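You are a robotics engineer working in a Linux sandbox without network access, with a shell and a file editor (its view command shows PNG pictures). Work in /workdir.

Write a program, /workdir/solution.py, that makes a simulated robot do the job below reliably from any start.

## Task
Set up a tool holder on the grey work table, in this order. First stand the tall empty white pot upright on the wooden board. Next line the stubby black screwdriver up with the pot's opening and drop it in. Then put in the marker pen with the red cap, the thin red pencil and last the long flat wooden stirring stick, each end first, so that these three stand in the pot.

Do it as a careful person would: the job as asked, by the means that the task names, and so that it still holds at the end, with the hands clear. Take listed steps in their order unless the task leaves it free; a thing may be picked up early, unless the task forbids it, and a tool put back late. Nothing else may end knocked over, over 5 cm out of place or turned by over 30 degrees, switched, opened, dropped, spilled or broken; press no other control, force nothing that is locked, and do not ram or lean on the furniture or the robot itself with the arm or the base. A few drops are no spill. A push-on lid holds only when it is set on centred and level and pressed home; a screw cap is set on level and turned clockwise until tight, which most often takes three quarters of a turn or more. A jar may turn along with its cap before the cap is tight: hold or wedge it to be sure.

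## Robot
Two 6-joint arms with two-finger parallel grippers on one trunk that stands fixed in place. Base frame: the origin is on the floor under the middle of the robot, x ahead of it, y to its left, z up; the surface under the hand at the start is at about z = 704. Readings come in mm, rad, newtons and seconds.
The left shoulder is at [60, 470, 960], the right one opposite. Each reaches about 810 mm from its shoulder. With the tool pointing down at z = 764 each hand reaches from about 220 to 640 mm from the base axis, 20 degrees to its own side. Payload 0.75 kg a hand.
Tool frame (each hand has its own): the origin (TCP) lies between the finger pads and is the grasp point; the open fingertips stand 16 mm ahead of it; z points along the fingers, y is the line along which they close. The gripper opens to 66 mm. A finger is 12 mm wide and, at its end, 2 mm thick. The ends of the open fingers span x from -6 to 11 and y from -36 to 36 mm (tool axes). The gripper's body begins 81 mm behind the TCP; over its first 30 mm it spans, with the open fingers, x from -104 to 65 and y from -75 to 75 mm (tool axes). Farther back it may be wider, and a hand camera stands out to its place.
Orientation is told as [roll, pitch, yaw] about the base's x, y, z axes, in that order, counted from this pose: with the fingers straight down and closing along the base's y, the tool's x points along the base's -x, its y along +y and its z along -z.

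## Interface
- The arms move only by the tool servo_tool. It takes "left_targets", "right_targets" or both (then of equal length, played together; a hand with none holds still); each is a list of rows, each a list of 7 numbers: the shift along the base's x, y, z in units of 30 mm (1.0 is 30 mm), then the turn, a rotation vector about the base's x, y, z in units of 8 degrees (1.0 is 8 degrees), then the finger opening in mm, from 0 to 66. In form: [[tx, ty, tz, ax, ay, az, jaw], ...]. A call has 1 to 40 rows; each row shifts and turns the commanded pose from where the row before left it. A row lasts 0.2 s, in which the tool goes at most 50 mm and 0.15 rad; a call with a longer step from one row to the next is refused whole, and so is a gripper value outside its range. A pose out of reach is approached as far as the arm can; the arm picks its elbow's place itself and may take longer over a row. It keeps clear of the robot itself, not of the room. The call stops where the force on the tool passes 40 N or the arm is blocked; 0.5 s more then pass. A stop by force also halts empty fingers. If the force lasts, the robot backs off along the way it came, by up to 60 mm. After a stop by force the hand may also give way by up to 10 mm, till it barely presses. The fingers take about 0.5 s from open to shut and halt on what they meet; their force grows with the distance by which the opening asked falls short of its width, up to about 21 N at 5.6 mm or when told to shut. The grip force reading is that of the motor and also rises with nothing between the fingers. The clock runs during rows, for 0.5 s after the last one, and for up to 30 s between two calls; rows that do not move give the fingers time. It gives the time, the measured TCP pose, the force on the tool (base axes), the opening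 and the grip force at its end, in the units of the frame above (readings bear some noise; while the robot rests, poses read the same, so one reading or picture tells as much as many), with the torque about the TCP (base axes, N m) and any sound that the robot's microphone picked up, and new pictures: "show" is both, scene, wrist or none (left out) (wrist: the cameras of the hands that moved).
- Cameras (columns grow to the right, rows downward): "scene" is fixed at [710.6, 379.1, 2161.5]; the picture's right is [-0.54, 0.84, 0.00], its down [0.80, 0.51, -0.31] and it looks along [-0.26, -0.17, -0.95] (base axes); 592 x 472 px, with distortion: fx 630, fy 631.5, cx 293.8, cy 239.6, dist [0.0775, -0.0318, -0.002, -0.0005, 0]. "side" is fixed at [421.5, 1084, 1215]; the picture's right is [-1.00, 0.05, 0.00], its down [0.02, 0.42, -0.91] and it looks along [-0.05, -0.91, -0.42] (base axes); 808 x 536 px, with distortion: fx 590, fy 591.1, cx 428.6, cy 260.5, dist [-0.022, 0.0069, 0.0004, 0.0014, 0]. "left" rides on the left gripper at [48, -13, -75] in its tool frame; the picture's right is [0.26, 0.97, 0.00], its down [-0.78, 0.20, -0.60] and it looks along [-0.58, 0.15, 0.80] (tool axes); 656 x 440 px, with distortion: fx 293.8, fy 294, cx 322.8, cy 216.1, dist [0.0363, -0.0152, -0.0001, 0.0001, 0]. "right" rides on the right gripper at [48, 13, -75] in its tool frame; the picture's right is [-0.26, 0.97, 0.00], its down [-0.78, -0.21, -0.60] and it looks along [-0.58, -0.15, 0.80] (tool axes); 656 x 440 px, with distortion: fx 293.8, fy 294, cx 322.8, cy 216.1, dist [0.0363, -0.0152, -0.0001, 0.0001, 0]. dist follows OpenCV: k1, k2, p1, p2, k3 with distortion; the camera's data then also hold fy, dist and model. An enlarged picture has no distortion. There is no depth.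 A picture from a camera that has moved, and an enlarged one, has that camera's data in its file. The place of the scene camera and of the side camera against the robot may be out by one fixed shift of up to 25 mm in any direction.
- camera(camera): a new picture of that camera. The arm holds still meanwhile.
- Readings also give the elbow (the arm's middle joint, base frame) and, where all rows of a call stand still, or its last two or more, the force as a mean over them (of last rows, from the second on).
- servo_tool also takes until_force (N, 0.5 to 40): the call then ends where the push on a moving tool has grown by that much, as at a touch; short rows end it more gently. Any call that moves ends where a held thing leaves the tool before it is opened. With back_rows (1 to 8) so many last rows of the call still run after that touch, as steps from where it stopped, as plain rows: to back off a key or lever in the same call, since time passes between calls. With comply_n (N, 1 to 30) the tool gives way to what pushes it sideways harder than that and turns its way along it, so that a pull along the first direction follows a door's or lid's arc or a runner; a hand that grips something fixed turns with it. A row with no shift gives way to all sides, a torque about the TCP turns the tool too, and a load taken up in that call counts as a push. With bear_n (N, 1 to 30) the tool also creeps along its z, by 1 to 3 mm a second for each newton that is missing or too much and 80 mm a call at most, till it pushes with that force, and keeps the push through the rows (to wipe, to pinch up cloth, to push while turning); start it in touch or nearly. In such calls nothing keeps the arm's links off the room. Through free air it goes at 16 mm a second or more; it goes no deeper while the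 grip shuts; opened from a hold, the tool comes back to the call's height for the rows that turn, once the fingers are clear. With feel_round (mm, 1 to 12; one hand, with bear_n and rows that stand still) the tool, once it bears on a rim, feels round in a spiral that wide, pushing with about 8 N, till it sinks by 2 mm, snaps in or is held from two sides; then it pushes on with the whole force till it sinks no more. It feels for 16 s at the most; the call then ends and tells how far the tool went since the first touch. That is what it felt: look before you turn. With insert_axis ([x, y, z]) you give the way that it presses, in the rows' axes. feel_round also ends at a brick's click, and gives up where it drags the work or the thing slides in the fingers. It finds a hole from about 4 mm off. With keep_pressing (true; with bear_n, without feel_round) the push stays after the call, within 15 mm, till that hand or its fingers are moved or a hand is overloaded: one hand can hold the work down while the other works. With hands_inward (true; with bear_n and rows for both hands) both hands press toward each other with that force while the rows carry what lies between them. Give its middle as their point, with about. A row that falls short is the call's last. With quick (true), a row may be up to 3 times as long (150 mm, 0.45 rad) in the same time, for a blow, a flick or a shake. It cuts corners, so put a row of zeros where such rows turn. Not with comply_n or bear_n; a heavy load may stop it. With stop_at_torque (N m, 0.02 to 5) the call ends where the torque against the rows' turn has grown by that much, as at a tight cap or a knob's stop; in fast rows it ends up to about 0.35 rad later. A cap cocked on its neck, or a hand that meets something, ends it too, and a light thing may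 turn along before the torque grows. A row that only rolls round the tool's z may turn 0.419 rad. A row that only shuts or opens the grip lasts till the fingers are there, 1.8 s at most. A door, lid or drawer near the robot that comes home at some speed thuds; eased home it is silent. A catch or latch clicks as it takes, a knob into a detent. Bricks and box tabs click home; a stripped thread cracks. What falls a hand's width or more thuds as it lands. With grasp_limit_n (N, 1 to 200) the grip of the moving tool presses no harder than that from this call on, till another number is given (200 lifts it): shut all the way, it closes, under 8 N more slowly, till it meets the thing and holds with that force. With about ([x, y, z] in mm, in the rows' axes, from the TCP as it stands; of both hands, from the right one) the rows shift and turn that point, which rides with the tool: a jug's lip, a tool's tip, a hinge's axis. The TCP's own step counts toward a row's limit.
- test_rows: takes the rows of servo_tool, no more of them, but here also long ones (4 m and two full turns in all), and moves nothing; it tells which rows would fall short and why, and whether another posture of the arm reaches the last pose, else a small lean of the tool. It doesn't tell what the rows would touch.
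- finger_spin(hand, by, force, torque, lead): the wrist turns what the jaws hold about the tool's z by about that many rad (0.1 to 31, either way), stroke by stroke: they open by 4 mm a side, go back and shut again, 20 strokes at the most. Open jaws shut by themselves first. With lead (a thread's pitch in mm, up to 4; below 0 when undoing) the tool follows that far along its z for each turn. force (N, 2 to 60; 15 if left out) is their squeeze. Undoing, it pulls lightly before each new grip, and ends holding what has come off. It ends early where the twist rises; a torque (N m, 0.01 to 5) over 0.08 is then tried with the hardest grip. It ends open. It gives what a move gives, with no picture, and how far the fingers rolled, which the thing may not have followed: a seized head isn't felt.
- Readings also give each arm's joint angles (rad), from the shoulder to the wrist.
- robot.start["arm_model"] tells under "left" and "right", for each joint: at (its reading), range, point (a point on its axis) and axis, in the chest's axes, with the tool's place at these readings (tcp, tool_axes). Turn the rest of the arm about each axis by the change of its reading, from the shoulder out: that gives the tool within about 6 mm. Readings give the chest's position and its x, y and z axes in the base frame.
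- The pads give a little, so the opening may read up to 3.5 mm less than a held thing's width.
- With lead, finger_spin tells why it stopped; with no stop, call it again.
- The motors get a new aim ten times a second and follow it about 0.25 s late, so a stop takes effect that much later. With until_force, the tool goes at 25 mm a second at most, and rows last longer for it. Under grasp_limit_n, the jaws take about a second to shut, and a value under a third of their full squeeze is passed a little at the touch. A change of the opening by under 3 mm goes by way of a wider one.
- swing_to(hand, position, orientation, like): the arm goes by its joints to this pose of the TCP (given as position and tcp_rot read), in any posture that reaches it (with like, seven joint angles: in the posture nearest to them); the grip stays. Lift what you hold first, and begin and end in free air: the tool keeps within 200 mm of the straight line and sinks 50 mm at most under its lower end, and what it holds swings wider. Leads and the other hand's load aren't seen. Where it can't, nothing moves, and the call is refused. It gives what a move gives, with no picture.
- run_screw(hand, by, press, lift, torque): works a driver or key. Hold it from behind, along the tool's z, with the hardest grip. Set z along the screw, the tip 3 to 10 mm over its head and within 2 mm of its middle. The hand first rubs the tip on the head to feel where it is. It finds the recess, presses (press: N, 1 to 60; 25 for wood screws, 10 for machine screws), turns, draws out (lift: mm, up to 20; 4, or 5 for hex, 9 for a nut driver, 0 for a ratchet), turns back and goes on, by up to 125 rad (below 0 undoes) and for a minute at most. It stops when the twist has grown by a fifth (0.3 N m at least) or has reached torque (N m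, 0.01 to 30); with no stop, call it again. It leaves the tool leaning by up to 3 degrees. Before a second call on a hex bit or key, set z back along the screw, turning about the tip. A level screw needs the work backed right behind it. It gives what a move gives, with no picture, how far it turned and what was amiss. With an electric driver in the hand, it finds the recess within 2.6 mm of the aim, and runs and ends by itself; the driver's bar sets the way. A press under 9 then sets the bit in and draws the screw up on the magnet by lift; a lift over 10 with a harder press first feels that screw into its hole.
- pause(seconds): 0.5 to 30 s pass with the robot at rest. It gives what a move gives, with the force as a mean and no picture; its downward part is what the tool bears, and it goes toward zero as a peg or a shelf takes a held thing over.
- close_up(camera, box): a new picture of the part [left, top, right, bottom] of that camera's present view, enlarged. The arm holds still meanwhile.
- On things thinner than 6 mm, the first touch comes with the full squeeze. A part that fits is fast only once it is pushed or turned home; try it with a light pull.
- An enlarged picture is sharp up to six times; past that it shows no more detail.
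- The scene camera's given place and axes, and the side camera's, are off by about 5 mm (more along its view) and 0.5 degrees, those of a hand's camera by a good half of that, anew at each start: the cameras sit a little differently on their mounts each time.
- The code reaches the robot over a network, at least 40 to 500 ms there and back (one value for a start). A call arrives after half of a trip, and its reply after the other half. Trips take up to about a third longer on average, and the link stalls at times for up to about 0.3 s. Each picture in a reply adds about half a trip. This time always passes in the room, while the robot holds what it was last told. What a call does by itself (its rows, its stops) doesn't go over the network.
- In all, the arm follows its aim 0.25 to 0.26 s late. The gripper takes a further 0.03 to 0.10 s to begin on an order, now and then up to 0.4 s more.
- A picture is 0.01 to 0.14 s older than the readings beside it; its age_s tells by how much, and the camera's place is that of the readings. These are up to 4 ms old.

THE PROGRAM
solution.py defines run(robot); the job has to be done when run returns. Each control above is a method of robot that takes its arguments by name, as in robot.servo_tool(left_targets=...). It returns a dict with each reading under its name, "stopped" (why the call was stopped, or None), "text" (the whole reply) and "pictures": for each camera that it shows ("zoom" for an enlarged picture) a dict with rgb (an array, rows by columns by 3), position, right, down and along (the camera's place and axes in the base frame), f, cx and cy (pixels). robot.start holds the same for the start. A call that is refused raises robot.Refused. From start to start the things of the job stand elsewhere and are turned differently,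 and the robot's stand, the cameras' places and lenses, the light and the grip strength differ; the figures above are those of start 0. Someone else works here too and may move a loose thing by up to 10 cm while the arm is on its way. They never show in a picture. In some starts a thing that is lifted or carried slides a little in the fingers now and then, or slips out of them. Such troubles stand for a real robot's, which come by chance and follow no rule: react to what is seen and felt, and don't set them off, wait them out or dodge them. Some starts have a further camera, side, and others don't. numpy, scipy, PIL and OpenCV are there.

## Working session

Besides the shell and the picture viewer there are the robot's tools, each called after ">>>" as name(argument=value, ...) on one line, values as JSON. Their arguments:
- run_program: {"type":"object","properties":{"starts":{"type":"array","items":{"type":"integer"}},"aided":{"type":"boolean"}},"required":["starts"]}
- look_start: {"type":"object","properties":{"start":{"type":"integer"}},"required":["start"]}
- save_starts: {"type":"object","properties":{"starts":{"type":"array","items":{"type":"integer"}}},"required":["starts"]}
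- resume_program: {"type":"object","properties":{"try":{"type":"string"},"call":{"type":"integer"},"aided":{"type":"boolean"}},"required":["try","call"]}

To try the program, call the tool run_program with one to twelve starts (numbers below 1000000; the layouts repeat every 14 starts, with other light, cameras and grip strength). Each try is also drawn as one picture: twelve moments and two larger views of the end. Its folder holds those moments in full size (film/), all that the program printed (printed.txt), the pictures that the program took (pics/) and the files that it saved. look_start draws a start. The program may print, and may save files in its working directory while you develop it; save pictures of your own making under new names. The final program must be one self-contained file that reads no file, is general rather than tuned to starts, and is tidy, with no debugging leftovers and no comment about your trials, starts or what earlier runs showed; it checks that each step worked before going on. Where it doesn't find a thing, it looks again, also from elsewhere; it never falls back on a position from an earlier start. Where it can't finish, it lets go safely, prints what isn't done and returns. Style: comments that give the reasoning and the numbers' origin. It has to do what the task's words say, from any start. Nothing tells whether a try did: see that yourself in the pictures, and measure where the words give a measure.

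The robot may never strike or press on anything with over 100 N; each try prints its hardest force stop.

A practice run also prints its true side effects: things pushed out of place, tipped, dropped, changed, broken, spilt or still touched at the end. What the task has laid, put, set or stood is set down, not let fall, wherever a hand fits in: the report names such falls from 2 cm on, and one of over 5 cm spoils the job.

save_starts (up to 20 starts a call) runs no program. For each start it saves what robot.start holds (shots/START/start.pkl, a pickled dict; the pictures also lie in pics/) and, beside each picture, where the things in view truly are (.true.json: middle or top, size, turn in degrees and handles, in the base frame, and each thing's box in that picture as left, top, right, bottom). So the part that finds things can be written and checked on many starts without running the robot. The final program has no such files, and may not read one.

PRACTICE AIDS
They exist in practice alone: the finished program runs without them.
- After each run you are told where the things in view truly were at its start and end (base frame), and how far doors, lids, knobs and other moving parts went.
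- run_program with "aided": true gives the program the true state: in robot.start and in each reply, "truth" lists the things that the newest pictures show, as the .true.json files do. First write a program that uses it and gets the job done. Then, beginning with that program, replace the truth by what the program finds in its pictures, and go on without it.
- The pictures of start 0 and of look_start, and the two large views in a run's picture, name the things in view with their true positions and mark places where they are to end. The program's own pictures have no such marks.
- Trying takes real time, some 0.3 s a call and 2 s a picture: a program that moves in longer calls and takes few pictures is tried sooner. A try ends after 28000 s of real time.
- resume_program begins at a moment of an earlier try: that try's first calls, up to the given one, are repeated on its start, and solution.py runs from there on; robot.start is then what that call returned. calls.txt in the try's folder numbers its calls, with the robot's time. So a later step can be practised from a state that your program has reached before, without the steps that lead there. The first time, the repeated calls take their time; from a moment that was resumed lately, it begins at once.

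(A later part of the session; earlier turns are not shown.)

```bash
cd /workdir; cat src/4_plan.py
```

```text
# ---------------------------------------------------------------------------------- planning

PARKED = np.array([-0.3, -0.5, 1.9, 0.0, 1.6, 0.0])     # folded up, out of the scene camera's way
CARRY_HEIGHT = 55.0         # of the pot's foot: clears anything that lies on the table
PINCH_DEPTH = 28.0          # of the fingertips below the rim
HOVER = 48.0                # of the fingertips for the last look, well over the joints' sag
JAW_PLAY = 13.0             # beside a thing as the fingers come down over it
RELEASE_PLAY = 6.0          # beside a thing as they let it go within the pot
BACK_OFF = 35.0             # takes the fingertips past the thing that they have let go
SIGHT = unit(np.array([-0.4, 0.0, 1.0]))        # a sight line that passes clear of the fingers


def slanted(azimuth, slant):
    """Tool axes with the fingers slanted from straight down towards the camera's side."""
    return about_z(azimuth + np.pi) @ about_y(np.pi + slant)


def backed_off(tools):
    return tools @ pose(position=-BACK_OFF * UP)


def cheapest(costs, count):
    order = np.argsort(costs)[:count]
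    return order[np.isfinite(costs[order])]


class Room:
    """Where everything was last seen, and the space that this leaves."""

    def __init__(self, arms):
        self.shoulders = [arm.shoulder for arm in arms]
        self.board = None           # pose of its middle
        self.pot = None             # middle of its foot
        self.things = {}            # shape: pose of its middle
        self.top = self.clutter = np.zeros((1, 1))      # maps of the work area, from map_table

    def map_table(self, view):
        """Note where the table top is, and where it shows something that is no part of the job."""
        bare, seen = view.plan_view(view.colours["table"], TABLE, WORK_AREA, MAP_CELL)
        bare = cv2.morphologyEx((bare > 0.5).astype(np.uint8), cv2.MORPH_OPEN, np.ones((5, 5)))
        self.top = cv2.fillConvexPoly(np.zeros_like(bare), cv2.convexHull(cv2.findNonZero(bare)), 1)
        cells = grid(*map(np.arange, bare.shape), [0]) * MAP_CELL + [*WORK_AREA[0], TABLE]
        # In a slanting view the pot and its shadow cover the table far beyond its foot.
        known = ((self.from_things(cells) < 30) | (inside_board(self.board, cells) > -30)
                 | within(self.pot, 160)(cells)).reshape(bare.shape)
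        odd = ((self.top > bare) & (seen > 0) & ~known).astype(np.float32)
        self.clutter = cv2.morphologyEx(odd, cv2.MORPH_OPEN, np.ones((4, 4)))

    @staticmethod
    def look_up(chart, points):
        cells = np.moveaxis((points[..., :2] - WORK_AREA[0]) / MAP_CELL, -1, 0)
        return map_coordinates(chart, cells, order=0)

    def on_open_table(self, points):
        return (self.look_up(self.top, points) > 0) & ~within(self.pot, POT_RIM_RADIUS)(points)

    def from_things(self, points, without=None):
        gaps = np.full(points.shape[:-1], 1e3)
        for shape, place in self.things.items():
            if shape is not without:
                offset = points - place[:3, 3]
                x = offset @ place[:3, 0]
                square = np.abs(np.einsum("...i,...i", offset, offset) - x**2)
                for start, end, radius in shape.profile:
                    gaps = np.minimum(gaps, np.sqrt(square + (x - x.clip(start, end))**2) - radius)
        return gaps

    def from_pot(self, points):
        if self.pot is None:
            return np.full(points.shape[:-1], 1e3)
        x, y, z = np.moveaxis(points - self.pot, -1, 0)
        return np.hypot(np.hypot(x, y) - wall_radius(z), shortfall(POT_HEIGHT, z)) - POT_WALL / 2

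    def from_robot(self, points):
        x, y, z = np.moveaxis(points, -1, 0)
        plate = np.hypot(shortfall(PLATFORM_FRONT, x), shortfall(PLATFORM_TOP, z))
        return np.minimum.reduce([plate] + [np.hypot(x - s[0], y - s[1]) - 100
                                            for s in self.shoulders])

    def clearance(self, points, without=None):
        """Least distance of each set of points from all but the table and the board."""
        return np.minimum.reduce([self.from_things(points, without), self.from_pot(points),
                                  self.from_robot(points)]).min(axis=-1)

    def headroom(self, points):
        """Height over whatever lies flat, with unknown things taken as 120 mm tall."""
        unknown = TABLE + 120 * self.look_up(self.clutter, points)
        return points[..., 2] - np.maximum(support_height(self.board, points), unknown)

    def crowding(self, points):
        """Cost of reaching in among unknown things; never infinite, as they may be mere stains."""
        return shortfall(self.headroom(points), -3).mean(axis=-1)

    def in_pot(self, shape):
        return (shape in self.things and
                np.linalg.norm(self.things[shape][:2, 3] - self.pot[:2]) < POT_RIM_RADIUS)

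    def move_pot(self, pot):
        """Note a new place of the pot; what is in it goes along."""
        for shape in [s for s in self.things if self.pot is not None and self.in_pot(s)]:
            self.things[shape] = shifted(self.things[shape], pot - self.pot)
        self.pot = pot


def plan_route(arm, room, goal, load, least_rise):
    """Joint waypoints to a goal: the direct way if clear, else with the arm raised at its ends.

    The margin of 40 mm covers the 22 mm that the soft joints sag and the corners that the lagging
    arm cuts. Next to an end that is tighter than that, the gap only has to grow.
    """
    points = np.vstack([arm.hand_points(arm.jaw, 25), load])
    rise, routes = np.array([0.0, -1.0, 0, 0, 0, 0]), []
    for first, last in sorted(grid(*[least_rise + np.array([0, 0.1, 0.2, 0.35, 0.55])] * 2), key=sum):
        corners = np.array([arm.joints, arm.joints + first * rise, goal + last * rise, goal])
        corners[1:3, 1] = corners[1:3, 1].clip(min=PARKED[1])
        path = np.vstack([np.linspace(a, b, count) for a, b, count
                          in zip(corners, corners[1:], (10, 50, 10))])
        swept = transform(arm.tool_pose(path), points)
        gaps = np.minimum(room.clearance(swept), room.headroom(swept).min(axis=1))
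        way = np.linalg.norm(np.diff(swept, axis=0), axis=-1).mean(axis=1)
        way = np.r_[0, np.cumsum(way)]
        wanted = np.minimum(gaps[0] + 0.3 * way, gaps[-1] + 0.3 * (way[-1] - way)).clip(max=44) - 4
        routes.append(((gaps - wanted).min(), corners))
        if routes[-1][0] >= 0:
            break
    spare, waypoints = max(routes, key=lambda route: route[0])
    if spare < -15:
        raise Setback("no clear way for the arm")
    return waypoints


def viewpoints(arm, room, target, distance, gap):
    """Tool poses from which the hand's camera sees the target, with their costs."""
    axes = slanted(*grid(circle(24), np.arange(-28, 53, 10) * DEG).T)
    tools = pose(axes, target - axes @ (distance * SIGHT + arm.camera_mount[:3, 3]))
    points = transform(tools, arm.hand_points(OPEN, 25))
    free = np.minimum(room.clearance(points), room.headroom(points).min(axis=1))
    return tools, arm.strain(tools[None]) + tightness(free, gap, gap + 20)


def plan_look(arms, room, target, distance):
    """Arm and tool pose for a look at the target from above."""
    options = []
    for arm, farther in product(arms, (0, 50, 100)):
        tools, costs = viewpoints(arm, room, target, distance + farther, 30)
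        oblique = np.arccos(np.clip(-tools[:, 2, :3] @ SIGHT, -1, 1))
        detour = np.abs(arm.solve(tools) - arm.joints)
        costs = costs + (oblique / 0.35) ** 2 + 0.3 * detour.max(axis=1) + farther / 100
        options.append((costs.min(), arm, tools[costs.argmin()]))
    cost, arm, tool = min(options, key=lambda option: option[0])
    if np.isinf(cost):
        raise Setback("no viewpoint within reach")
    return arm, tool


def plan_calibration(arm, room, count=6):
    """Views of the board whose postures differ most, since that tells the joints' errors apart."""
    tools, costs = viewpoints(arm, room, room.board[:3, 3], 320, 45)
    lowest = transform(tools, arm.hand_points(OPEN, 25))[..., 2].min(axis=1)
    postures = arm.solve(tools[(costs < 0.8) & (lowest > TABLE + POT_HEIGHT + 50)])
    if len(postures) < count:
        raise Setback("the board is out of reach")
    weights = np.array([3, 3, 2, 2, 2, 1])      # evens out the joints' ranges over these views
    chosen = [postures[np.abs(postures[:, 3:] - arm.joints[3:]).max(axis=1).argmin()]]
    while len(chosen) < count:
        apart = np.linalg.norm((postures[:, None] - chosen) * weights, axis=-1).min(axis=1)
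        chosen.append(postures[apart.argmax()])
    return sorted(chosen, key=lambda q: q[5])


def plan_pot(arms, room):
    """Arm and tool poses (from the pot's foot) at both ends of the move, and where it ends.

    The pot is too wide for the jaws, so they pinch its wall. Leaning the fingers within the
    wall's plane, or stopping short of the board's middle, adds reach where that is needed.
    """
    taper = np.arctan2(POT_RIM_RADIUS - POT_FLOOR_RADIUS, POT_HEIGHT - POT_FLOOR)
    where, flip, lean, spin, short = grid(circle(24), [-1, 1], np.arange(-30, 31, 15) * DEG,
                                          np.arange(-90, 91, 30) * DEG, [0, 12, 24]).T
    axes = about_y(np.pi + taper) @ about_z(flip * np.pi / 2) @ about_y(lean)
    height = POT_HEIGHT - PINCH_DEPTH
    grips = pose(axes, [wall_radius(height), 0, height] - FINGERTIP[2] * axes[..., 2])
    first, last = pose(about_z(where)) @ grips, pose(about_z(where + spin)) @ grips
    options = []
    for arm in arms:
        middle = room.board[:3, 3] + BOARD[2] / 2 * UP
        targets = middle + short[:, None] * unit((arm.shoulder - middle) * [1, 1, 0])
        path = np.array([shifted(tools, place + rise * UP) for rise in (0, CARRY_HEIGHT + 25)
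                         for tools, place in ((first, room.pot), (last, targets))])
        costs = arm.strain(path) + 2 * lean**2 + 0.1 * spin**2 + short / 30
        for i in cheapest(costs, 150):
            points = transform(path[:2, i], arm.hand_points(OPEN, 25))
            options.append((costs[i] + room.crowding(points).sum()
                            + tightness(room.from_robot(points).min(), 15, 50)
                            + tightness(room.from_things(points).min(), 0, 20),
                            arm, first[i], last[i], targets[i]))
    if not options or np.isinf(min(option[0] for option in options)):
        raise Setback("no arm reaches both the pot and the board")
    return min(options, key=lambda option: option[0])[1:]


def stances(shape):
    """Poses in which a thing may be let go, +x end first, in a pot at the origin; with costs."""
    if shape is SCREWDRIVER:
        # In the opening, with its handle over the middle and as low as the hand allows. Tilted
        # by 20 degrees it lands with its tip near the wall and has room to lie down.
        heights, axis = np.arange(100, 171, 10), heading(0.0, 20 * DEG)
        middles = heights[:, None] * UP - shape.grip * axis
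        return along(middles, np.tile(-axis, (len(heights), 1))), (heights - 100) / 40
    # With its foot on the floor and its top just short of the wall. Leaning by about 17 degrees
    # and squarely to the wall, it does not slide off. It has to be let go past the tilt at which
    # it would still stand on its end, or it may rock back and topple across the pot.
    x, y, gap = grid(np.arange(-12, 37, 6), [-12, 0, 12], [3, 6, 10, 16]).T
    foot, azimuth = np.c_[x, y], np.zeros(len(x))
    lean = lean_angle(shape, foot, azimuth)
    tilt = lean - gap / POT_HEIGHT
    costs = (((lean - 17 * DEG) / (14 * DEG)) ** 2 + gap / 30 + np.abs(y) / 60
             + 2 * ramp(tilt - shape.width / shape.length, 3 * DEG, -4 * DEG) ** 2)
    return standing(shape, np.zeros(3), foot, azimuth, tilt, 1), costs


def places_in_pot(shape, room):
    """The stances, the turns round the pot's axis, and the cost of each pair of these."""
    poses, costs = stances(shape)
    turns = pose(about_z(circle(24)), room.pot)
    if shape is SCREWDRIVER:
        # With its thin tip pointing away from the robot it leaves room for the marker's foot on
        # the far side, which is where a hand from the near side can stand the marker.
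        return poses, turns, costs[:, None] + 1.5 * ramp(turns[:, 0, 0], 0.75, -0.3)
    centres, radii = shape.spheres()
    points = transform(turns @ poses[:, None], centres)
    way_down = [room.from_things(points + rise * UP, shape) - radii for rise in range(0, 150, 10)]
    return poses, turns, costs[:, None] + 3 * tightness(np.min(way_down, axis=(0, -1)), -6, 16)


@dataclass
class Grip:
    """A way to hold a long thing."""
    arm: Arm
    shape: Shape
    end: int                # +1 or -1: the end that goes in first
    tool: np.ndarray        # the tool's pose in the thing's frame
    cost: float

    @property
    def load(self):
        """Points along the held thing, in the tool frame."""
        return transform(np.linalg.inv(self.tool), self.shape.spheres()[0])

    def approach(self, place):
        """Tool poses over the lying thing: at the pinch, just above it, and for the last look."""
        rises = 0, self.shape.height / 2 + 15, self.shape.height / 2 + HOVER
        return np.array([shifted(place @ self.tool, rise * UP) for rise in rises])

    def picking_cost(self, room, place):
        path = self.approach(place)
        points = transform(path, self.arm.hand_points(self.shape.width + 2 * JAW_PLAY, 11))
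        return (self.cost + self.arm.strain(path) + room.crowding(points[0])
                + 3 * tightness(room.clearance(points, self.shape).min(), -1, 16))

    def over_rim(self, room, release):
        """The pose straight above the release pose at which the thing's foot clears the rim."""
        foot = transform(release @ np.linalg.inv(self.tool),
                         np.array([[self.end * self.shape.length / 2, 0, 0]]))[..., 0, 2]
        return shifted(release, np.multiply.outer(room.pot[2] + POT_HEIGHT + 35 - foot, UP))


def all_grips(arms, shape):
    """Flipped, the camera looks along the table rather than down on it, which is second best.
    Leaning the hand sideways adds reach but lifts one fingertip, which is the last resort."""
    grips, ends = [], (1,) if shape is SCREWDRIVER else (1, -1)
    for arm, end, (rank, slant), flipped, lean in product(arms, ends, enumerate(shape.slants),
                                                          (0, 1), (0, -1, 1)):
        axes = slanted(np.pi * (end < 0), slant * DEG)
        tip = np.array([-end * shape.grip, 0, shape.grip_height - shape.height / 2])
        tool = (pose(turn([lean * 15 * DEG, 0, 0])) @ pose(axes, tip - axes @ FINGERTIP)
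                @ pose(about_z(np.pi * flipped)))
        grips.append(Grip(arm, shape, end, tool, 0.2 * rank + 0.5 * flipped + 1.5 * abs(lean)))
    return grips


def plan_release(room, grip, fall, poses, turns, costs):
    """Cheapest tool pose that puts the held thing `fall` above one of the places, with its cost."""
    hand = grip.arm.hand_points(grip.shape.width + 2 * RELEASE_PLAY, 11)
    leeway = 9 * (hand[:, 2] > -10)         # the fingertips go as near the wall as what they hold
    rolls = turn(np.multiply.outer(circle(24), [1.0, 0, 0])) @ about_z(np.pi * (grip.end < 0))
    useful = cheapest(costs.min(axis=1), 45)
    tools = shifted(poses[useful, None] @ pose(rolls) @ grip.tool, fall * UP)
    # The pot is round, so the hand's gap to it is the same for all turns.
    gaps = (room.from_pot(transform(tools, hand) + room.pot) + leeway).min(axis=-1)
    stance, roll = np.nonzero(gaps >= 5)
    if not len(stance):
        return np.inf, None
    tools = (turns @ tools[stance, roll, None]).reshape(-1, 4, 4)
    costs = (costs[useful[stance]] + 3 * tightness(gaps[stance, roll, None], 5, 15)).ravel()
    path = np.array([tools, backed_off(tools), grip.over_rim(room, tools)])
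    # Of equal poses, the one with the forearm rolled least needs the shortest swing.
    costs = costs + grip.arm.strain(path) + 0.1 * grip.arm.solve(tools)[:, 3] ** 2
    best = np.inf, None
    for i in cheapest(costs, 400):
        if costs[i] < best[0]:
            points = transform(np.array([*path[:2, i], shifted(tools[i], 25 * UP)]), hand)
            gap = min(room.from_things(points, grip.shape).min(), room.from_robot(points).min(),
                      room.from_pot(points).min() + 12)
            best = min(best, (costs[i] + 3 * tightness(gap, 4, 15), tools[i]), key=lambda b: b[0])
    return best


def plan_grip(arms, room, shape):
    """The grip that is best for picking a thing up and letting it go: cost, grip, release pose."""
    options, places = [], places_in_pot(shape, room)
    for grip in all_grips(arms, shape):
        cost = grip.picking_cost(room, room.things[shape])
        # Only where the hand does not fit in is a thing let go above the floor.
        options += [(cost + 1.5 * (fall / 10) ** 1.5, grip, fall) for fall in (0, 10, 30)]
    best = np.inf, None, None
    for cost, grip, fall in sorted(options, key=lambda option: option[0]):
        if cost + places[2].min() + 0.3 < best[0]:
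            more, release = plan_release(room, grip, fall, *places)
            if cost + more < best[0]:
                best = cost + more, grip, release
    return best


def plan_regrip(arms, room, shape):
    """Where to lay an awkward thing so as to grip it better: cost, the grip till there, place."""
    here, grips = room.things[shape], all_grips(arms, shape)
    x, y, azimuth = grid(*[np.arange(-160, 161, 32) + at for at in here[:2, 3]], circle(18)).T
    spots = lying(shape, None)(np.c_[x, y, azimuth])
    patch = transform(spots, grid(np.linspace(-1, 1, 9) * (shape.length / 2 + 20), [-40, 0, 40], [0]))
    spots = spots[(room.on_open_table(patch) & (room.headroom(patch) > 0)
                   & (inside_board(room.board, patch) < 0)).all(axis=1)
                  & (room.clearance(patch, shape) > 15)]
    places = places_in_pot(shape, room)
    reach = np.array([grip.arm.strain(grip.approach(spots)) for grip in grips]).T
    first = reach + [grip.picking_cost(room, here) - grip.cost for grip in grips]
    second = reach + [grip.cost + plan_release(room, grip, 0, *places)[0] if grip.cost < 1 else np.inf
                      for grip in grips]
    costs = (first.min(axis=1) + second.min(axis=1)
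             + np.linalg.norm(spots[:, :3, 3] - here[:3, 3], axis=1) / 200
             + 0.3 * (1 - spots[:, :3, 0] @ here[:3, 0]))
    best = np.inf, None, None
    for i in cheapest(costs, 40):
        pair = first[i].argmin(), second[i].argmin()
        cramped = sum(grips[k].picking_cost(room, spots[i]) - grips[k].cost - reach[i, k] for k in pair)
        best = min(best, (costs[i] + cramped, grips[pair[0]], spots[i]), key=lambda b: b[0])
    return best
```

```bash
cd /workdir; cat src/5_job.py
```

```text
# --------------------------------------------------------------------------------------- job

SECTIONS = [np.array([450.0, y, TABLE]) for y in (-150, 150, -450, 450)]    # cover the work area
NOTHING = np.zeros((0, 3))
ATTEMPTS = 6
AWKWARD = 3.5           # a plan that costs more has some gap or joint at its very limit
LEAST_SIGHTINGS = 4     # of the board by each arm: six numbers each, for its twelve errors
SCENE_ERROR = 12.0      # a smaller shift in the scene camera's view does not mean that a thing moved
SLACK = 15.0            # of an upward command, this much only takes up the joints' friction

# Expected sizes of the errors to be calibrated. The task gives 2 to 6 degrees at the hand in all
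# and some 3 mm and 0.3 degrees for its camera; the wrist's joints take the largest share.
JOINT_SPREAD = np.array([1.2, 1.0, 1.2, 2.5, 2.0, 1.0]) * DEG
MOUNT_SPREAD = np.array([3.0, 3.0, 3.0, 0.4 * DEG, 0.4 * DEG, 0.4 * DEG])


def fit_arms(sightings, board):
    """Set the arms' errors so that the sightings agree on one board, and return that board."""
    arms = list(dict.fromkeys(arm for arm, *_ in sightings))

    def apply(x):
        for arm, errors in zip(arms, x[3:].reshape(-1, 12)):
            arm.offsets = errors[:6] * JOINT_SPREAD
            arm.camera_error = nudge(errors[6:] * MOUNT_SPREAD)
        return board @ pose(about_z(0.1 * x[2]), [50 * x[0], 50 * x[1], 0])

    def misses(x):
        fitted, pixels = apply(x), []
        for arm, joints, camera, view, edges in sightings:
            view.camera = arm.true_camera(camera, joints)
            pixels.append(edge_misses(view, fitted, edges))
        return pixels

    while all(sum(arm is sighting[0] for sighting in sightings) >= LEAST_SIGHTINGS for arm in arms):
        # The edge points of one picture share its error, so each counts as 4 pixels uncertain.
        x = least_squares(lambda x: np.r_[np.concatenate(misses(x)) / 4, x],
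                          np.zeros(3 + 12 * len(arms)), loss="soft_l1").x
        misfits = [np.percentile(np.abs(pixels), 75) for pixels in misses(x)]
        note('calib',np.array(misfits))
        if max(misfits) < 3:
            return apply(x)
        del sightings[np.argmax(misfits)]
    raise Setback("the views of the board disagree")


class Job:
    def __init__(self, robot):
        self.robot = robot
        self.arms = [Arm(robot, side) for side in ("left", "right")]
        self.room = Room(self.arms)
        self.scene_fix = np.eye(4)      # from the scene camera's given pose to its true one
        self.overview = None
        self.lifted = set()
        self.troubles = Setback, robot.Refused

    # Moving about and looking.

    def travel(self, arm, goal, load=NOTHING):
        """Take one arm to a posture; the other is parked first, so they cannot meet."""
        for other in self.arms:
            if other is not arm and goal is not PARKED:
                self.travel(other, PARKED)
        if np.abs(goal - arm.joints).max() < (0.15 if goal is PARKED else 0.02):
            return
        for least_rise in (0, 0.2, 0.45):       # the robot may refuse a swing as too low
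            route = plan_route(arm, self.room, goal, load, least_rise)
            with suppress(self.robot.Refused):
                for last, waypoint in zip(route, route[1:]):
                    if np.abs(waypoint - last).max() > 0.01:
                        arm.swing(waypoint)
                return
        raise Setback("the robot finds no way for the arm")

    def scene_view(self, around=None, reach=230):
        """The scene camera's whole picture, or a close-up that reaches so far round a point."""
        if around is None:
            picture = self.robot.camera(camera="scene")["pictures"]["scene"]
        else:
            whole = self.overview
            half = reach * whole.focal[0] / np.linalg.norm(around - whole.camera[:3, 3])
            middle = np.clip(whole.project(around), half, whole.size - half)
            box = np.r_[middle - half, middle + half].astype(int).tolist()
            picture = self.robot.close_up(camera="scene", box=box)["pictures"]["zoom"]
        solids = [solid for arm in self.arms for solid in arm.solids()]
        return View(picture, self.scene_fix @ camera_pose(picture), solids, self.room.board)

    def hand_view(self, arm):
        picture = self.robot.camera(camera=arm.side)["pictures"][arm.side]
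        camera = arm.true_camera(camera_pose(picture), arm.joints - arm.offsets)
        return View(picture, camera, arm.fingers(), self.room.board)

    def look_at(self, target, distance):
        arm, tool = plan_look(self.arms, self.room, target, distance)
        self.travel(arm, arm.solve(tool))
        return self.hand_view(arm)

    def table_views(self):
        """Ever closer views of the whole work area, for as long as the caller looks on."""
        yield self.overview
        for section in SECTIONS:
            yield self.scene_view(section)
        for section in SECTIONS:
            yield self.look_at(section, 420)

    def take_overview(self):
        for arm in self.arms:
            self.travel(arm, PARKED)
        self.overview = self.scene_view()

    def survey(self):
        """Note where the board, the pot, the loose things and any clutter are now."""
        room = self.room
        self.take_overview()
        for view in self.table_views():
            strength, pot = find_pot(view, room.board, WORK_AREA)
            note('survey pot',strength,pot)
            if strength > 0.6:
                break
        else:
            raise Setback("the pot is not to be seen upright")
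        if room.pot is None or np.linalg.norm(pot - room.pot) > SCENE_ERROR:
            room.move_pot(pot)
        self.recheck_board(self.overview, room.pot)
        room.map_table(self.overview)
        for shape in TOOLS:
            if not room.in_pot(shape):
                score, place = find_lying(shape, [self.overview], room.board, room.on_open_table)
                note('survey',shape.name,score,None if place is None else place[:3,3])
                room.things.pop(shape, None)
                if score > 0.45:
                    room.things[shape] = place
        room.map_table(self.overview)

    def recheck_board(self, view, pot):
        """Note the board's new place if a scene view shows it moved; returns its shift."""
        room, view = self.room, copy(view)
        view.seen = view.seen.copy()
        view.hide([pot + np.vstack([wall_radius(z) * heading(circle(16)) + z * UP
                                    for z in (0, POT_HEIGHT)])])
        score, board = find_lying(BOARD_SHAPE, [view], None, within(room.board[:3, 3], 200))
        note('board check',score,agreement(BOARD_SHAPE, [view], room.board[None]),None if board is None else board[:3,3])
        if score < max(0.4, agreement(BOARD_SHAPE, [view], room.board[None])[0] + 0.2):
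            return np.zeros(3)
        shift, room.board = board[:3, 3] - room.board[:3, 3], board
        return shift

    def refind_pot(self, view, reach):
        """Update the pot's place from a close view of it."""
        room = self.room
        strength, pot = find_pot(view, room.board, room.pot[:2] + [[-reach], [reach]])
        note('refind pot',strength,pot)
        if strength < 0.4:
            raise Setback("the pot is not where it was")
        room.move_pot(pot)

    # The steps.

    def calibrate(self):
        """Learn the errors of both arms and of the scene camera from views of the board."""
        room = self.room
        self.take_overview()
        for view in self.table_views():
            score, rough = find_lying(BOARD_SHAPE, [view], None, in_work_area)
            if score > 0.5:
                break
        else:
            raise Setback("the board is not to be seen")
        room.board = rough
        room.board = fit_arms(sum(map(self.sight_board, self.arms), []), rough)
        note('board',room.board[:3,3],np.degrees(np.arctan2(room.board[1,0],room.board[0,0])))
        self.take_overview()
        view = self.scene_view(room.board[:3, 3])
        score, seen = refind_lying(BOARD_SHAPE, [view], None, rough, 30)
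        if score < 0.5 or np.linalg.norm(seen[:3, 3] - rough[:3, 3]) > SCENE_ERROR:
            raise Setback("the board is not where it was")
        # So small a board tells nothing of the camera's tilt, which is left as given.
        traced, _ = trace_board(view, seen, [15, 15, 15, 0, 0, 0.01])
        self.scene_fix = room.board @ np.linalg.inv(traced) @ self.scene_fix

    def sight_board(self, arm):
        """The board's edges as one arm sees them from several postures, with its plain readings."""
        rough, sightings = self.room.board, []
        arm.offsets, arm.camera_error = np.zeros(6), np.eye(4)
        for posture in plan_calibration(arm, self.room):
            self.travel(arm, posture)
            view = self.hand_view(arm)
            score, seen = refind_lying(BOARD_SHAPE, [view], None, rough, 60)
            if score > 0.3:
                _, edges = trace_board(view, seen, [10, 10, 10, 0.05, 0.05, 0.05])
                if len(edges) > 45:
                    sightings.append((arm, arm.joints, view.camera, view, edges))
        if len(sightings) < LEAST_SIGHTINGS:
            raise Setback("too few views of the board")
        return sightings

    def pot_is_on_board(self):
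        return inside_board(self.room.board, self.room.pot) > POT_FLOOR_RADIUS + 3

    def stand_pot(self):
        room = self.room
        self.survey()
        self.refind_pot(self.look_at(room.pot + POT_HEIGHT * UP, 230), 120)
        if self.pot_is_on_board():
            return
        arm, first, last, target = plan_pot(self.arms, room)
        above = (PINCH_DEPTH + HOVER) * UP
        pinch = shifted(first, room.pot)
        self.travel(arm, arm.solve(shifted(pinch, above), pinch))
        arm.settle(shifted(pinch, above), 5)
        self.refind_pot(self.hand_view(arm), 15)
        pinch = shifted(first, room.pot)
        arm.jaw = 44.0
        arm.settle(shifted(pinch, (PINCH_DEPTH + 10) * UP))
        if arm.lower(pinch) > 12:
            raise Setback("the fingers met the pot's rim")
        arm.set_jaw(0.0)
        if not arm.holding:
            raise Setback("the fingers missed the pot")
        last = last @ np.linalg.inv(pinch) @ arm.tool       # the grip as it has turned out
        pinch = arm.tool
        try:
            target = self.carry_pot(arm, last, target)
        except self.troubles:
            if arm.holding:
                arm.settle(shifted(pinch, CARRY_HEIGHT * UP), 4, 20)
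                arm.settle(shifted(pinch, 15 * UP))
                arm.lower(pinch, 4)
            raise
        arm.set_jaw(44.0, 4)
        room.move_pot(target)
        arm.settle(shifted(arm.tool, above), 20)
        arm.set_jaw(OPEN)
        self.refind_pot(self.look_at(room.pot + POT_HEIGHT * UP, 230), 120)
        if not self.pot_is_on_board():
            raise Setback("the pot does not stand on the board")

    def carry_pot(self, arm, grip, target):
        """Lift the pinched pot over to the board and set it down; returns where."""
        arm.settle(shifted(arm.tool, CARRY_HEIGHT * UP), 6, 8)
        over = (CARRY_HEIGHT - BOARD[2]) * UP
        arm.settle(shifted(grip, target + over), 6, 20)
        if self.recheck_board(self.scene_view(target), target + over).any():
            raise Setback("the board is not where it was")
        arm.settle(shifted(grip, target + 22 * UP))
        note('set down',arm.lower(shifted(grip, target), 4))
        return target

    def locate(self, shape):
        """Find a thing on the table and make sure of it from close by."""
        room = self.room
        for view in self.table_views():
            score, place = find_lying(shape, [view], room.board, room.on_open_table)
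            if score > 0.4:
                near = within(place[:3, 3], 110 + shape.length / 2)
                close = self.look_at(place[:3, 3], 230)
                score, place = find_lying(shape, [close], room.board,
                                          lambda points: near(points) & room.on_open_table(points))
                note('close look',shape.name,score,None if place is None else (place[:3,3],place[:3,0]))
                if score > 0.55:
                    room.things[shape] = place
                    return
        raise Setback(f"the {shape.name} is not to be seen")

    def pick_up(self, grip):
        """Take a last look, pinch the thing and lift it; returns where it lay."""
        room, arm, shape = self.room, grip.arm, grip.shape
        self.grip = grip  # DEV
        place = room.things[shape]
        pinch, _, hover = grip.approach(place)
        self.travel(arm, arm.solve(hover, pinch))
        arm.settle(hover, 5)
        score, seen = refind_lying(shape, [self.hand_view(arm)], room.board, place, 0)
        note('low look',score,(np.linalg.inv(place)@seen)[:3,3],(np.linalg.inv(place)@seen)[1,0])
        if score < 0.3:
            raise Setback(f"the {shape.name} is not where it was")
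        # From here one end is out of sight, so the place along its length is kept as it was.
        place = shifted(seen, seen[:3, 0] * (seen[:3, 0] @ (place[:3, 3] - seen[:3, 3])))
        pinch, above, hover = grip.approach(place)
        arm.jaw = shape.width + 2 * JAW_PLAY
        arm.settle(above)
        left = arm.lower(pinch, 0 if shape.grip_height else 7)
        note('touch',left,(np.linalg.inv(pinch)@arm.tool)[:3,3])
        if left > 8 + abs(pinch[2, 1]) * arm.jaw / 2:
            raise Setback(f"the fingers did not get down beside the {shape.name}")
        arm.set_jaw(0.0)
        note('width',arm.opening)
        if abs(arm.opening + 2 - shape.width) > 0.2 * shape.width + 2:      # the pads give 2 mm
            raise Setback(f"the fingers missed the {shape.name}")
        del room.things[shape]
        arm.settle(hover, 12, 8)
        self.hand_view(arm)  # DEV
        return place

    def lay_down(self, grip, place):
        pinch, above, hover = grip.approach(place)
        self.travel(grip.arm, grip.arm.solve(hover, pinch), grip.load)
        grip.arm.settle(above, 4)
        grip.arm.lower(pinch, 3)
        self.let_go()

    def choose_grip(self, shape):
        """A grip on the thing and where to let go; if it lies badly, it is first laid better."""
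        self.locate(shape)
        cost, grip, release = plan_grip(self.arms, self.room, shape)
        if cost > AWKWARD:
            better, first_grip, spot = plan_regrip(self.arms, self.room, shape)
            note('REGRIP?',cost,better,None if spot is None else (spot[:3,3],spot[:3,0]))
            if better + 1.5 < cost:
                self.pick_up(first_grip)
                self.lay_down(first_grip, spot)
                self.survey()
                self.locate(shape)
                cost, grip, release = plan_grip(self.arms, self.room, shape)
        if grip is None:
            raise Setback(f"no grip on the {shape.name} is within reach")
        P=release@np.linalg.inv(grip.tool)  # DEV
        note('PLAN',shape.name,grip.arm.side,'cost %.2f'%cost,'end',grip.end,'slant %.0f lean %.0f'%tuple(np.degrees(np.arcsin((self.room.things[shape]@grip.tool)[2,:2]))),'goal',P[:3,3],P[:3,0])
        return grip, release

    def put_in(self, shape):
        room = self.room
        self.survey()
        if not self.pot_is_on_board():
            self.stand_pot()
        if shape in self.lifted and self.inspect(shape):    # it may have slipped into the pot
            return
        grip, release = self.choose_grip(shape)
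        arm, place = grip.arm, self.pick_up(grip)
        self.lifted.add(shape)
        try:
            self.lower_into_pot(grip, release)
        except self.troubles:
            if arm.holding:
                self.lay_down(grip, place)
            raise
        arm.set_jaw(shape.width + 2 * RELEASE_PLAY, 3)
        room.things[shape] = arm.tool @ np.linalg.inv(grip.tool)
        arm.line(shifted(backed_off(arm.tool), SLACK * UP), 6)
        arm.line(shifted(arm.tool, 45 * UP))
        arm.set_jaw(OPEN)
        if not self.inspect(shape):
            raise Setback(f"the {shape.name} is not to be seen in the pot")

    def lower_into_pot(self, grip, release):
        room, arm = self.room, grip.arm
        hover = grip.over_rim(room, release)
        self.travel(arm, arm.solve(hover, release), grip.load)
        arm.settle(hover, 5)
        view = self.scene_view(room.pot + POT_HEIGHT * UP)
        strength, pot = find_pot(view, room.board, room.pot[:2] + [[-120], [120]])
        note('hover pot',strength,pot,room.pot)
        if strength > 0.55 and np.linalg.norm(pot - room.pot) > SCENE_ERROR:
            room.move_pot(pot)
            raise Setback("the pot is not where it was")
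        self.hand_view(arm)  # DEV
        arm.settle(shifted(hover, -20 * UP), 3)
        arm.settle(shifted(release, 40 * UP), 3, 7)
        left = arm.lower(release, 0 if grip.shape is SCREWDRIVER else 5)
        note('insert',left,arm.tool[:3,3]-release[:3,3])
        if not arm.holding:
            raise Setback(f"the {grip.shape.name} has slipped out")
        if left > 22:
            arm.settle(hover, 10)
            raise Setback(f"the {grip.shape.name} met something on its way down")

    def inspect(self, newest):
        """Look into the pot and note how its contents stand; tells if the newest is among them."""
        room = self.room
        view = self.look_at(room.pot + POT_HEIGHT * UP, 230)
        self.refind_pot(view, 120)
        for shape in TOOLS[:TOOLS.index(newest) + 1]:
            score, place = find_in_pot(shape, [view], room.pot)
            note('in pot',shape.name,score,place[:3,3],place[:3,0])
            if score > 0.35:
                room.things[shape] = place
            elif shape is newest:
                room.things.pop(shape, None)
        return room.in_pot(newest)

    def let_go(self):
        """Open the fingers gently and take the hand up out of the way."""
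        for arm in self.arms:
            if arm.jaw < OPEN:
                arm.set_jaw(max(arm.jaw, min(arm.opening + 2 * RELEASE_PLAY, OPEN)), 3)
                arm.line(shifted(arm.tool, 90 * UP))
                arm.set_jaw(OPEN)


def run(robot):
    job = Job(robot)
    steps = [("calibrating", job.calibrate), ("standing the pot on the board", job.stand_pot)]
    steps += [(f"putting in the {shape.name}", partial(job.put_in, shape)) for shape in TOOLS]
    for index, (name, step) in enumerate(steps):
        for _ in range(4):
            try:
                note('=====',name)
                step()
                break
            except job.troubles as trouble:
                print(f"{name}: {trouble}")
                note(f"!!!!! {name}: {trouble}")
                job.let_go()
        else:
            print("Not done:", "; ".join(name for name, _ in steps[index:]))
            break
    job.take_overview()
```

```bash
cd /workdir; cat dev/build.sh dev/harness.py dev/ed.py dev/n.sh dev/tplan.py dev/mont.py
```

```text
cd /workdir; cat src/[0-9]_*.py dev/harness.py > solution.py; python3 -c "import ast;ast.parse(open('/workdir/solution.py').read())"

# ---- development harness (not part of the final program)
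import pickle as _pickle, builtins as _builtins, traceback as _traceback
_LOG=[]; _NOTES=open('notes.txt','w')
np.set_printoptions(precision=2,suppress=True,linewidth=170)
def note(*a): print(*a,file=_NOTES,flush=True)
class _Proxy:
    def __init__(s,r):
        s._r=r; s.Refused=r.Refused; s.start={k:v for k,v in r.start.items() if k!='truth'}; _LOG.append(('start',{},r.start))
    def __getattr__(s,n):
        def call(**k):
            try: r=getattr(s._r,n)(**k)
            except s._r.Refused as e:
                _LOG.append((n,k,{'refused':str(e)})); note('#%d'%(len(_LOG)-1),n,'REFUSED',e,np.array(k.get('like',[]))); raise
            _LOG.append((n,k,r))
            h=k.get('hand') or ('left' if 'left_targets' in k else 'right' if 'right_targets' in k else None)
            if h: note('  #%d'%(len(_LOG)-1),n,h[0],len(k.get(h+'_targets',[])),'t%.1f'%r['t'],np.array(r[h+'_position']).round(0),np.delete(r[h+'_joint angles'],2),'F',np.array(r[h+'_ft_force']).round(0),'w',r[h+'_gripper_width'],(r['stopped'] or '').replace('; the commanded pose now lies on the row\'s line, as far along as the tool got','').replace('the force on the tool changed by as much as was asked','TOUCH'),'OUTOFREACH' if 'out of reach' in r['text'] else '')
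            else: note('  #%d'%(len(_LOG)-1),n,k)
            return {a:b for a,b in r.items() if a!='truth'}
        return call
_VIEWS=[]; _init=View.__init__; _JOB=[]; _jinit=Job.__init__
def _job_init(s,r): _jinit(s,r); _JOB.append(s)
Job.__init__=_job_init
def _view_init(s,picture,camera,solids=(),board=None):
    import sys; _init(s,picture,camera,solids,board); f=sys._getframe(2); stack=[]
    while f and f.f_code.co_name!='run': stack.append(f.f_code.co_name); f=f.f_back
    r=_JOB[-1].room
    _VIEWS.append(dict(call=len(_LOG)-1,picture=picture,camera=camera,solids=solids,board=board,stack=stack,pot=r.pot,things={k.name:v for k,v in r.things.items()},truth=_LOG[-1][2].get('truth'),offsets=[a.offsets for a in _JOB[-1].arms]))
    g=getattr(_JOB[-1],'grip',None); tr=_LOG[-1][2].get('truth') or []
    for t in tr:
        if g is not None and g.arm.jaw==0 and g.shape.name in t['name']:
            P=g.arm.tool@np.linalg.inv(g.tool); R=g.arm.tool[:3,:3]
            note('HELD',t['name'],'middle off (tool axes)',(np.array(t['centre'])-P[:3,3])@R,'tilt',t.get('tilt'),'expected %.0f'%np.degrees(np.arcsin(abs(P[2,0]))),'z',t.get('foot_top_z'))
        if 'inspect' in stack and any(k.name in t['name'] for k in TOOLS) and np.hypot(*(t['centre'][:2]-r.pot[:2]))<90 or t['name']=='mixing pot' and ('inspect' in stack or 'carry_pot' in stack):
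            note('TRUE',t['name'],t['centre'],'yaw',t.get('yaw'),'tilt',t.get('tilt'),t.get('foot_top_z'))
View.__init__=_view_init
_STATES=[]; _RESUME=None
def _wrap(name):
    f=getattr(Job,name)
    def g(s,*a):
        global _RESUME
        key=a[0].name if a else name
        if _RESUME:
            if _RESUME['key']!=key: return
            st,_RESUME=_RESUME,None
            for arm,(o,c,m) in zip(s.arms,st['arms']): arm.offsets,arm.camera_error,arm.camera_mount=o,c,m
            by={t.name:t for t in TOOLS}
            s.scene_fix=st['fix']; s.room.board=st['board']; s.room.pot=st['pot']; s.room.things={by[k]:v for k,v in st['things'].items()}; s.lifted={by[k] for k in st['lifted']}
        _STATES.append(dict(key=key,call=sum('refused' not in r for _,_,r in _LOG)-1,arms=[(x.offsets,x.camera_error,x.camera_mount) for x in s.arms],fix=s.scene_fix,board=s.room.board,pot=s.room.pot,things={k.name:v for k,v in s.room.things.items()},lifted=[k.name for k in s.lifted]))
        note('STATE',len(_STATES)-1,key,'call',_STATES[-1]['call'])
        return f(s,*a)
    setattr(Job,name,g)
for _n in ('calibrate','stand_pot','put_in'): _wrap(_n)
_run=run
def run(robot):
    try: _run(_Proxy(robot))
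    except Exception: note(_traceback.format_exc()); raise
    finally:
        _pickle.dump(_STATES,open('states.pkl','wb'))
        for v in _VIEWS: v['picture']=dict(v['picture'],rgb=cv2.imencode('.jpg',np.asarray(v['picture']['rgb'])[:,:,::-1],[cv2.IMWRITE_JPEG_QUALITY,96,cv2.IMWRITE_JPEG_SAMPLING_FACTOR,cv2.IMWRITE_JPEG_SAMPLING_FACTOR_444])[1])
        _pickle.dump(([(n,k,{a:b for a,b in r.items() if a!='pictures'}) for n,k,r in _LOG],_VIEWS),open('log.pkl','wb'))
def sub(f,a,b):
    s=open(f).read(); assert s.count(a)==1,(f,a,s.count(a)); open(f,'w').write(s.replace(a,b))
def between(f,a,b,new):
    s=open(f).read(); i=s.index(a); j=s.index(b,i) if b else len(s); open(f,'w').write(s[:i]+new+s[j:])
B,A,V,P,J=['/workdir/src/'+n for n in('1_base.py','2_arm.py','3_vision.py','4_plan.py','5_job.py')]
# n.sh run from-pattern [lines]
cut -c1-${W:-165} /workdir/runs/$1/notes.txt | grep -v "swing_to [lr] 0" | grep -v "camera {" | grep -v "^survey" | grep -v "^board check" | sed 's/servo_tool //; s/  */ /g' | awk "/$2/{p=1} p" | head -${3:-60}
import sys; sys.path.insert(0,'/workdir/dev')
from lib import *; import time
S=module()
def truth_room(d,T):
    arms=[S.Arm(Fake(d),h) for h in('left','right')]; room=S.Room(arms)
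    t=T['sample board']; room.board=S.along(np.array(t['centre'],float),S.heading(np.radians(t['yaw'])))
    room.pot=np.r_[T['mixing pot']['centre'][:2],704.]
    for sh in S.TOOLS:
        t=T[NAMES[sh.name]]; room.things[sh]=S.along(np.r_[t['centre'][:2],704+sh.height/2],S.heading(np.radians(t['yaw'])))
    p=d['pictures']['scene']; room.map_table(S.View(p,S.camera_pose(p),[s for a in arms for s in a.solids()],room.board))
    return arms,room
def play(arms,room):
    for sh in S.TOOLS:
        t0=time.time()
        c,g,rel=S.plan_grip(arms,room,sh)
        if c>3.5:
            c2,g2,spot=S.plan_regrip(arms,room,sh)
            print('   regrip? %.1f %.1f'%(c,c2),room.things[sh][:2,3],room.things[sh][:2,0],None if spot is None else (spot[:2,3],spot[:2,0]))
            if c2+1.5<c: room.things[sh]=spot; c,g,rel=S.plan_grip(arms,room,sh)
        if g is None: print('   !!!',sh.name); del room.things[sh]; continue
        pick=room.things[sh]@g.tool; P=rel@np.linalg.inv(g.tool)
        hand=g.arm.hand_points(sh.width+12,11); cs,rs=sh.spheres()
        print('  ',sh.name[:3],g.arm.side[0],'c%.2f'%c,'slant %.0f'%np.degrees(np.arcsin(pick[2,0])),'cl %.0f'%room.clearance(S.transform(pick,g.arm.hand_points(sh.width+26,11)),sh),g.arm.solve(pick),g.arm.solve(rel),'tilt %.0f'%np.degrees(np.arccos(abs(P[2,0]))),'az %.0f'%np.degrees(np.arctan2(P[1,0]*P[2,0],P[0,0]*P[2,0])),'z %.0f'%(P[2,3]-room.pot[2]),'gap %.0f'%room.clearance(S.transform(rel,hand),sh),'foot %.0f'%(room.from_things(S.transform(P,cs),sh)-rs).min(),'%.1fs'%(time.time()-t0))
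        if sh is S.SCREWDRIVER: P=S.along(room.pot+[0,0,20],S.unit(P[:3,0]*[1,1,0]))
        room.things[sh]=P
if __name__=='__main__':
  for s in map(int,sys.argv[1:]):
    d,T=load(s); arms,room=truth_room(d,T); t0=time.time()
    for a in arms: S.plan_calibration(a,room)
    arm,f,l,tg=S.plan_pot(arms,room)
    print(s,'pot',arm.side,tg,arm.solve(S.shifted(f,room.pot)),arm.solve(S.shifted(l,tg)),'off %.0f'%np.linalg.norm(tg[:2]-room.board[:2,3]),'%.1fs'%(time.time()-t0))
    room.pot=tg; play(arms,room)
import sys,cv2,numpy as np
def mont(files,out,cols=3,w=640,h=480,labels=None):
    ims=[]
    for i,f in enumerate(files):
        im=cv2.imread(f) if isinstance(f,str) else f
        if im is None: im=np.zeros((h,w,3),np.uint8)
        s=min(w/im.shape[1],h/im.shape[0])
        im=cv2.resize(im,None,fx=s,fy=s,interpolation=cv2.INTER_AREA if s<1 else cv2.INTER_CUBIC)
        c=np.zeros((h,w,3),np.uint8); c[:min(h,im.shape[0]),:min(w,im.shape[1])]=im[:h,:w]
        lab=labels[i] if labels else (f[-40:] if isinstance(f,str) else str(i))
        cv2.putText(c,lab,(5,15),0,0.5,(0,255,255),1)
        ims.append(c)
    while len(ims)%cols: ims.append(np.zeros((h,w,3),np.uint8))
    cv2.imwrite(out,np.vstack([np.hstack(ims[i:i+cols]) for i in range(0,len(ims),cols)]))
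if __name__=='__main__':
    mont(sys.argv[3:],sys.argv[1],int(sys.argv[2]))
```

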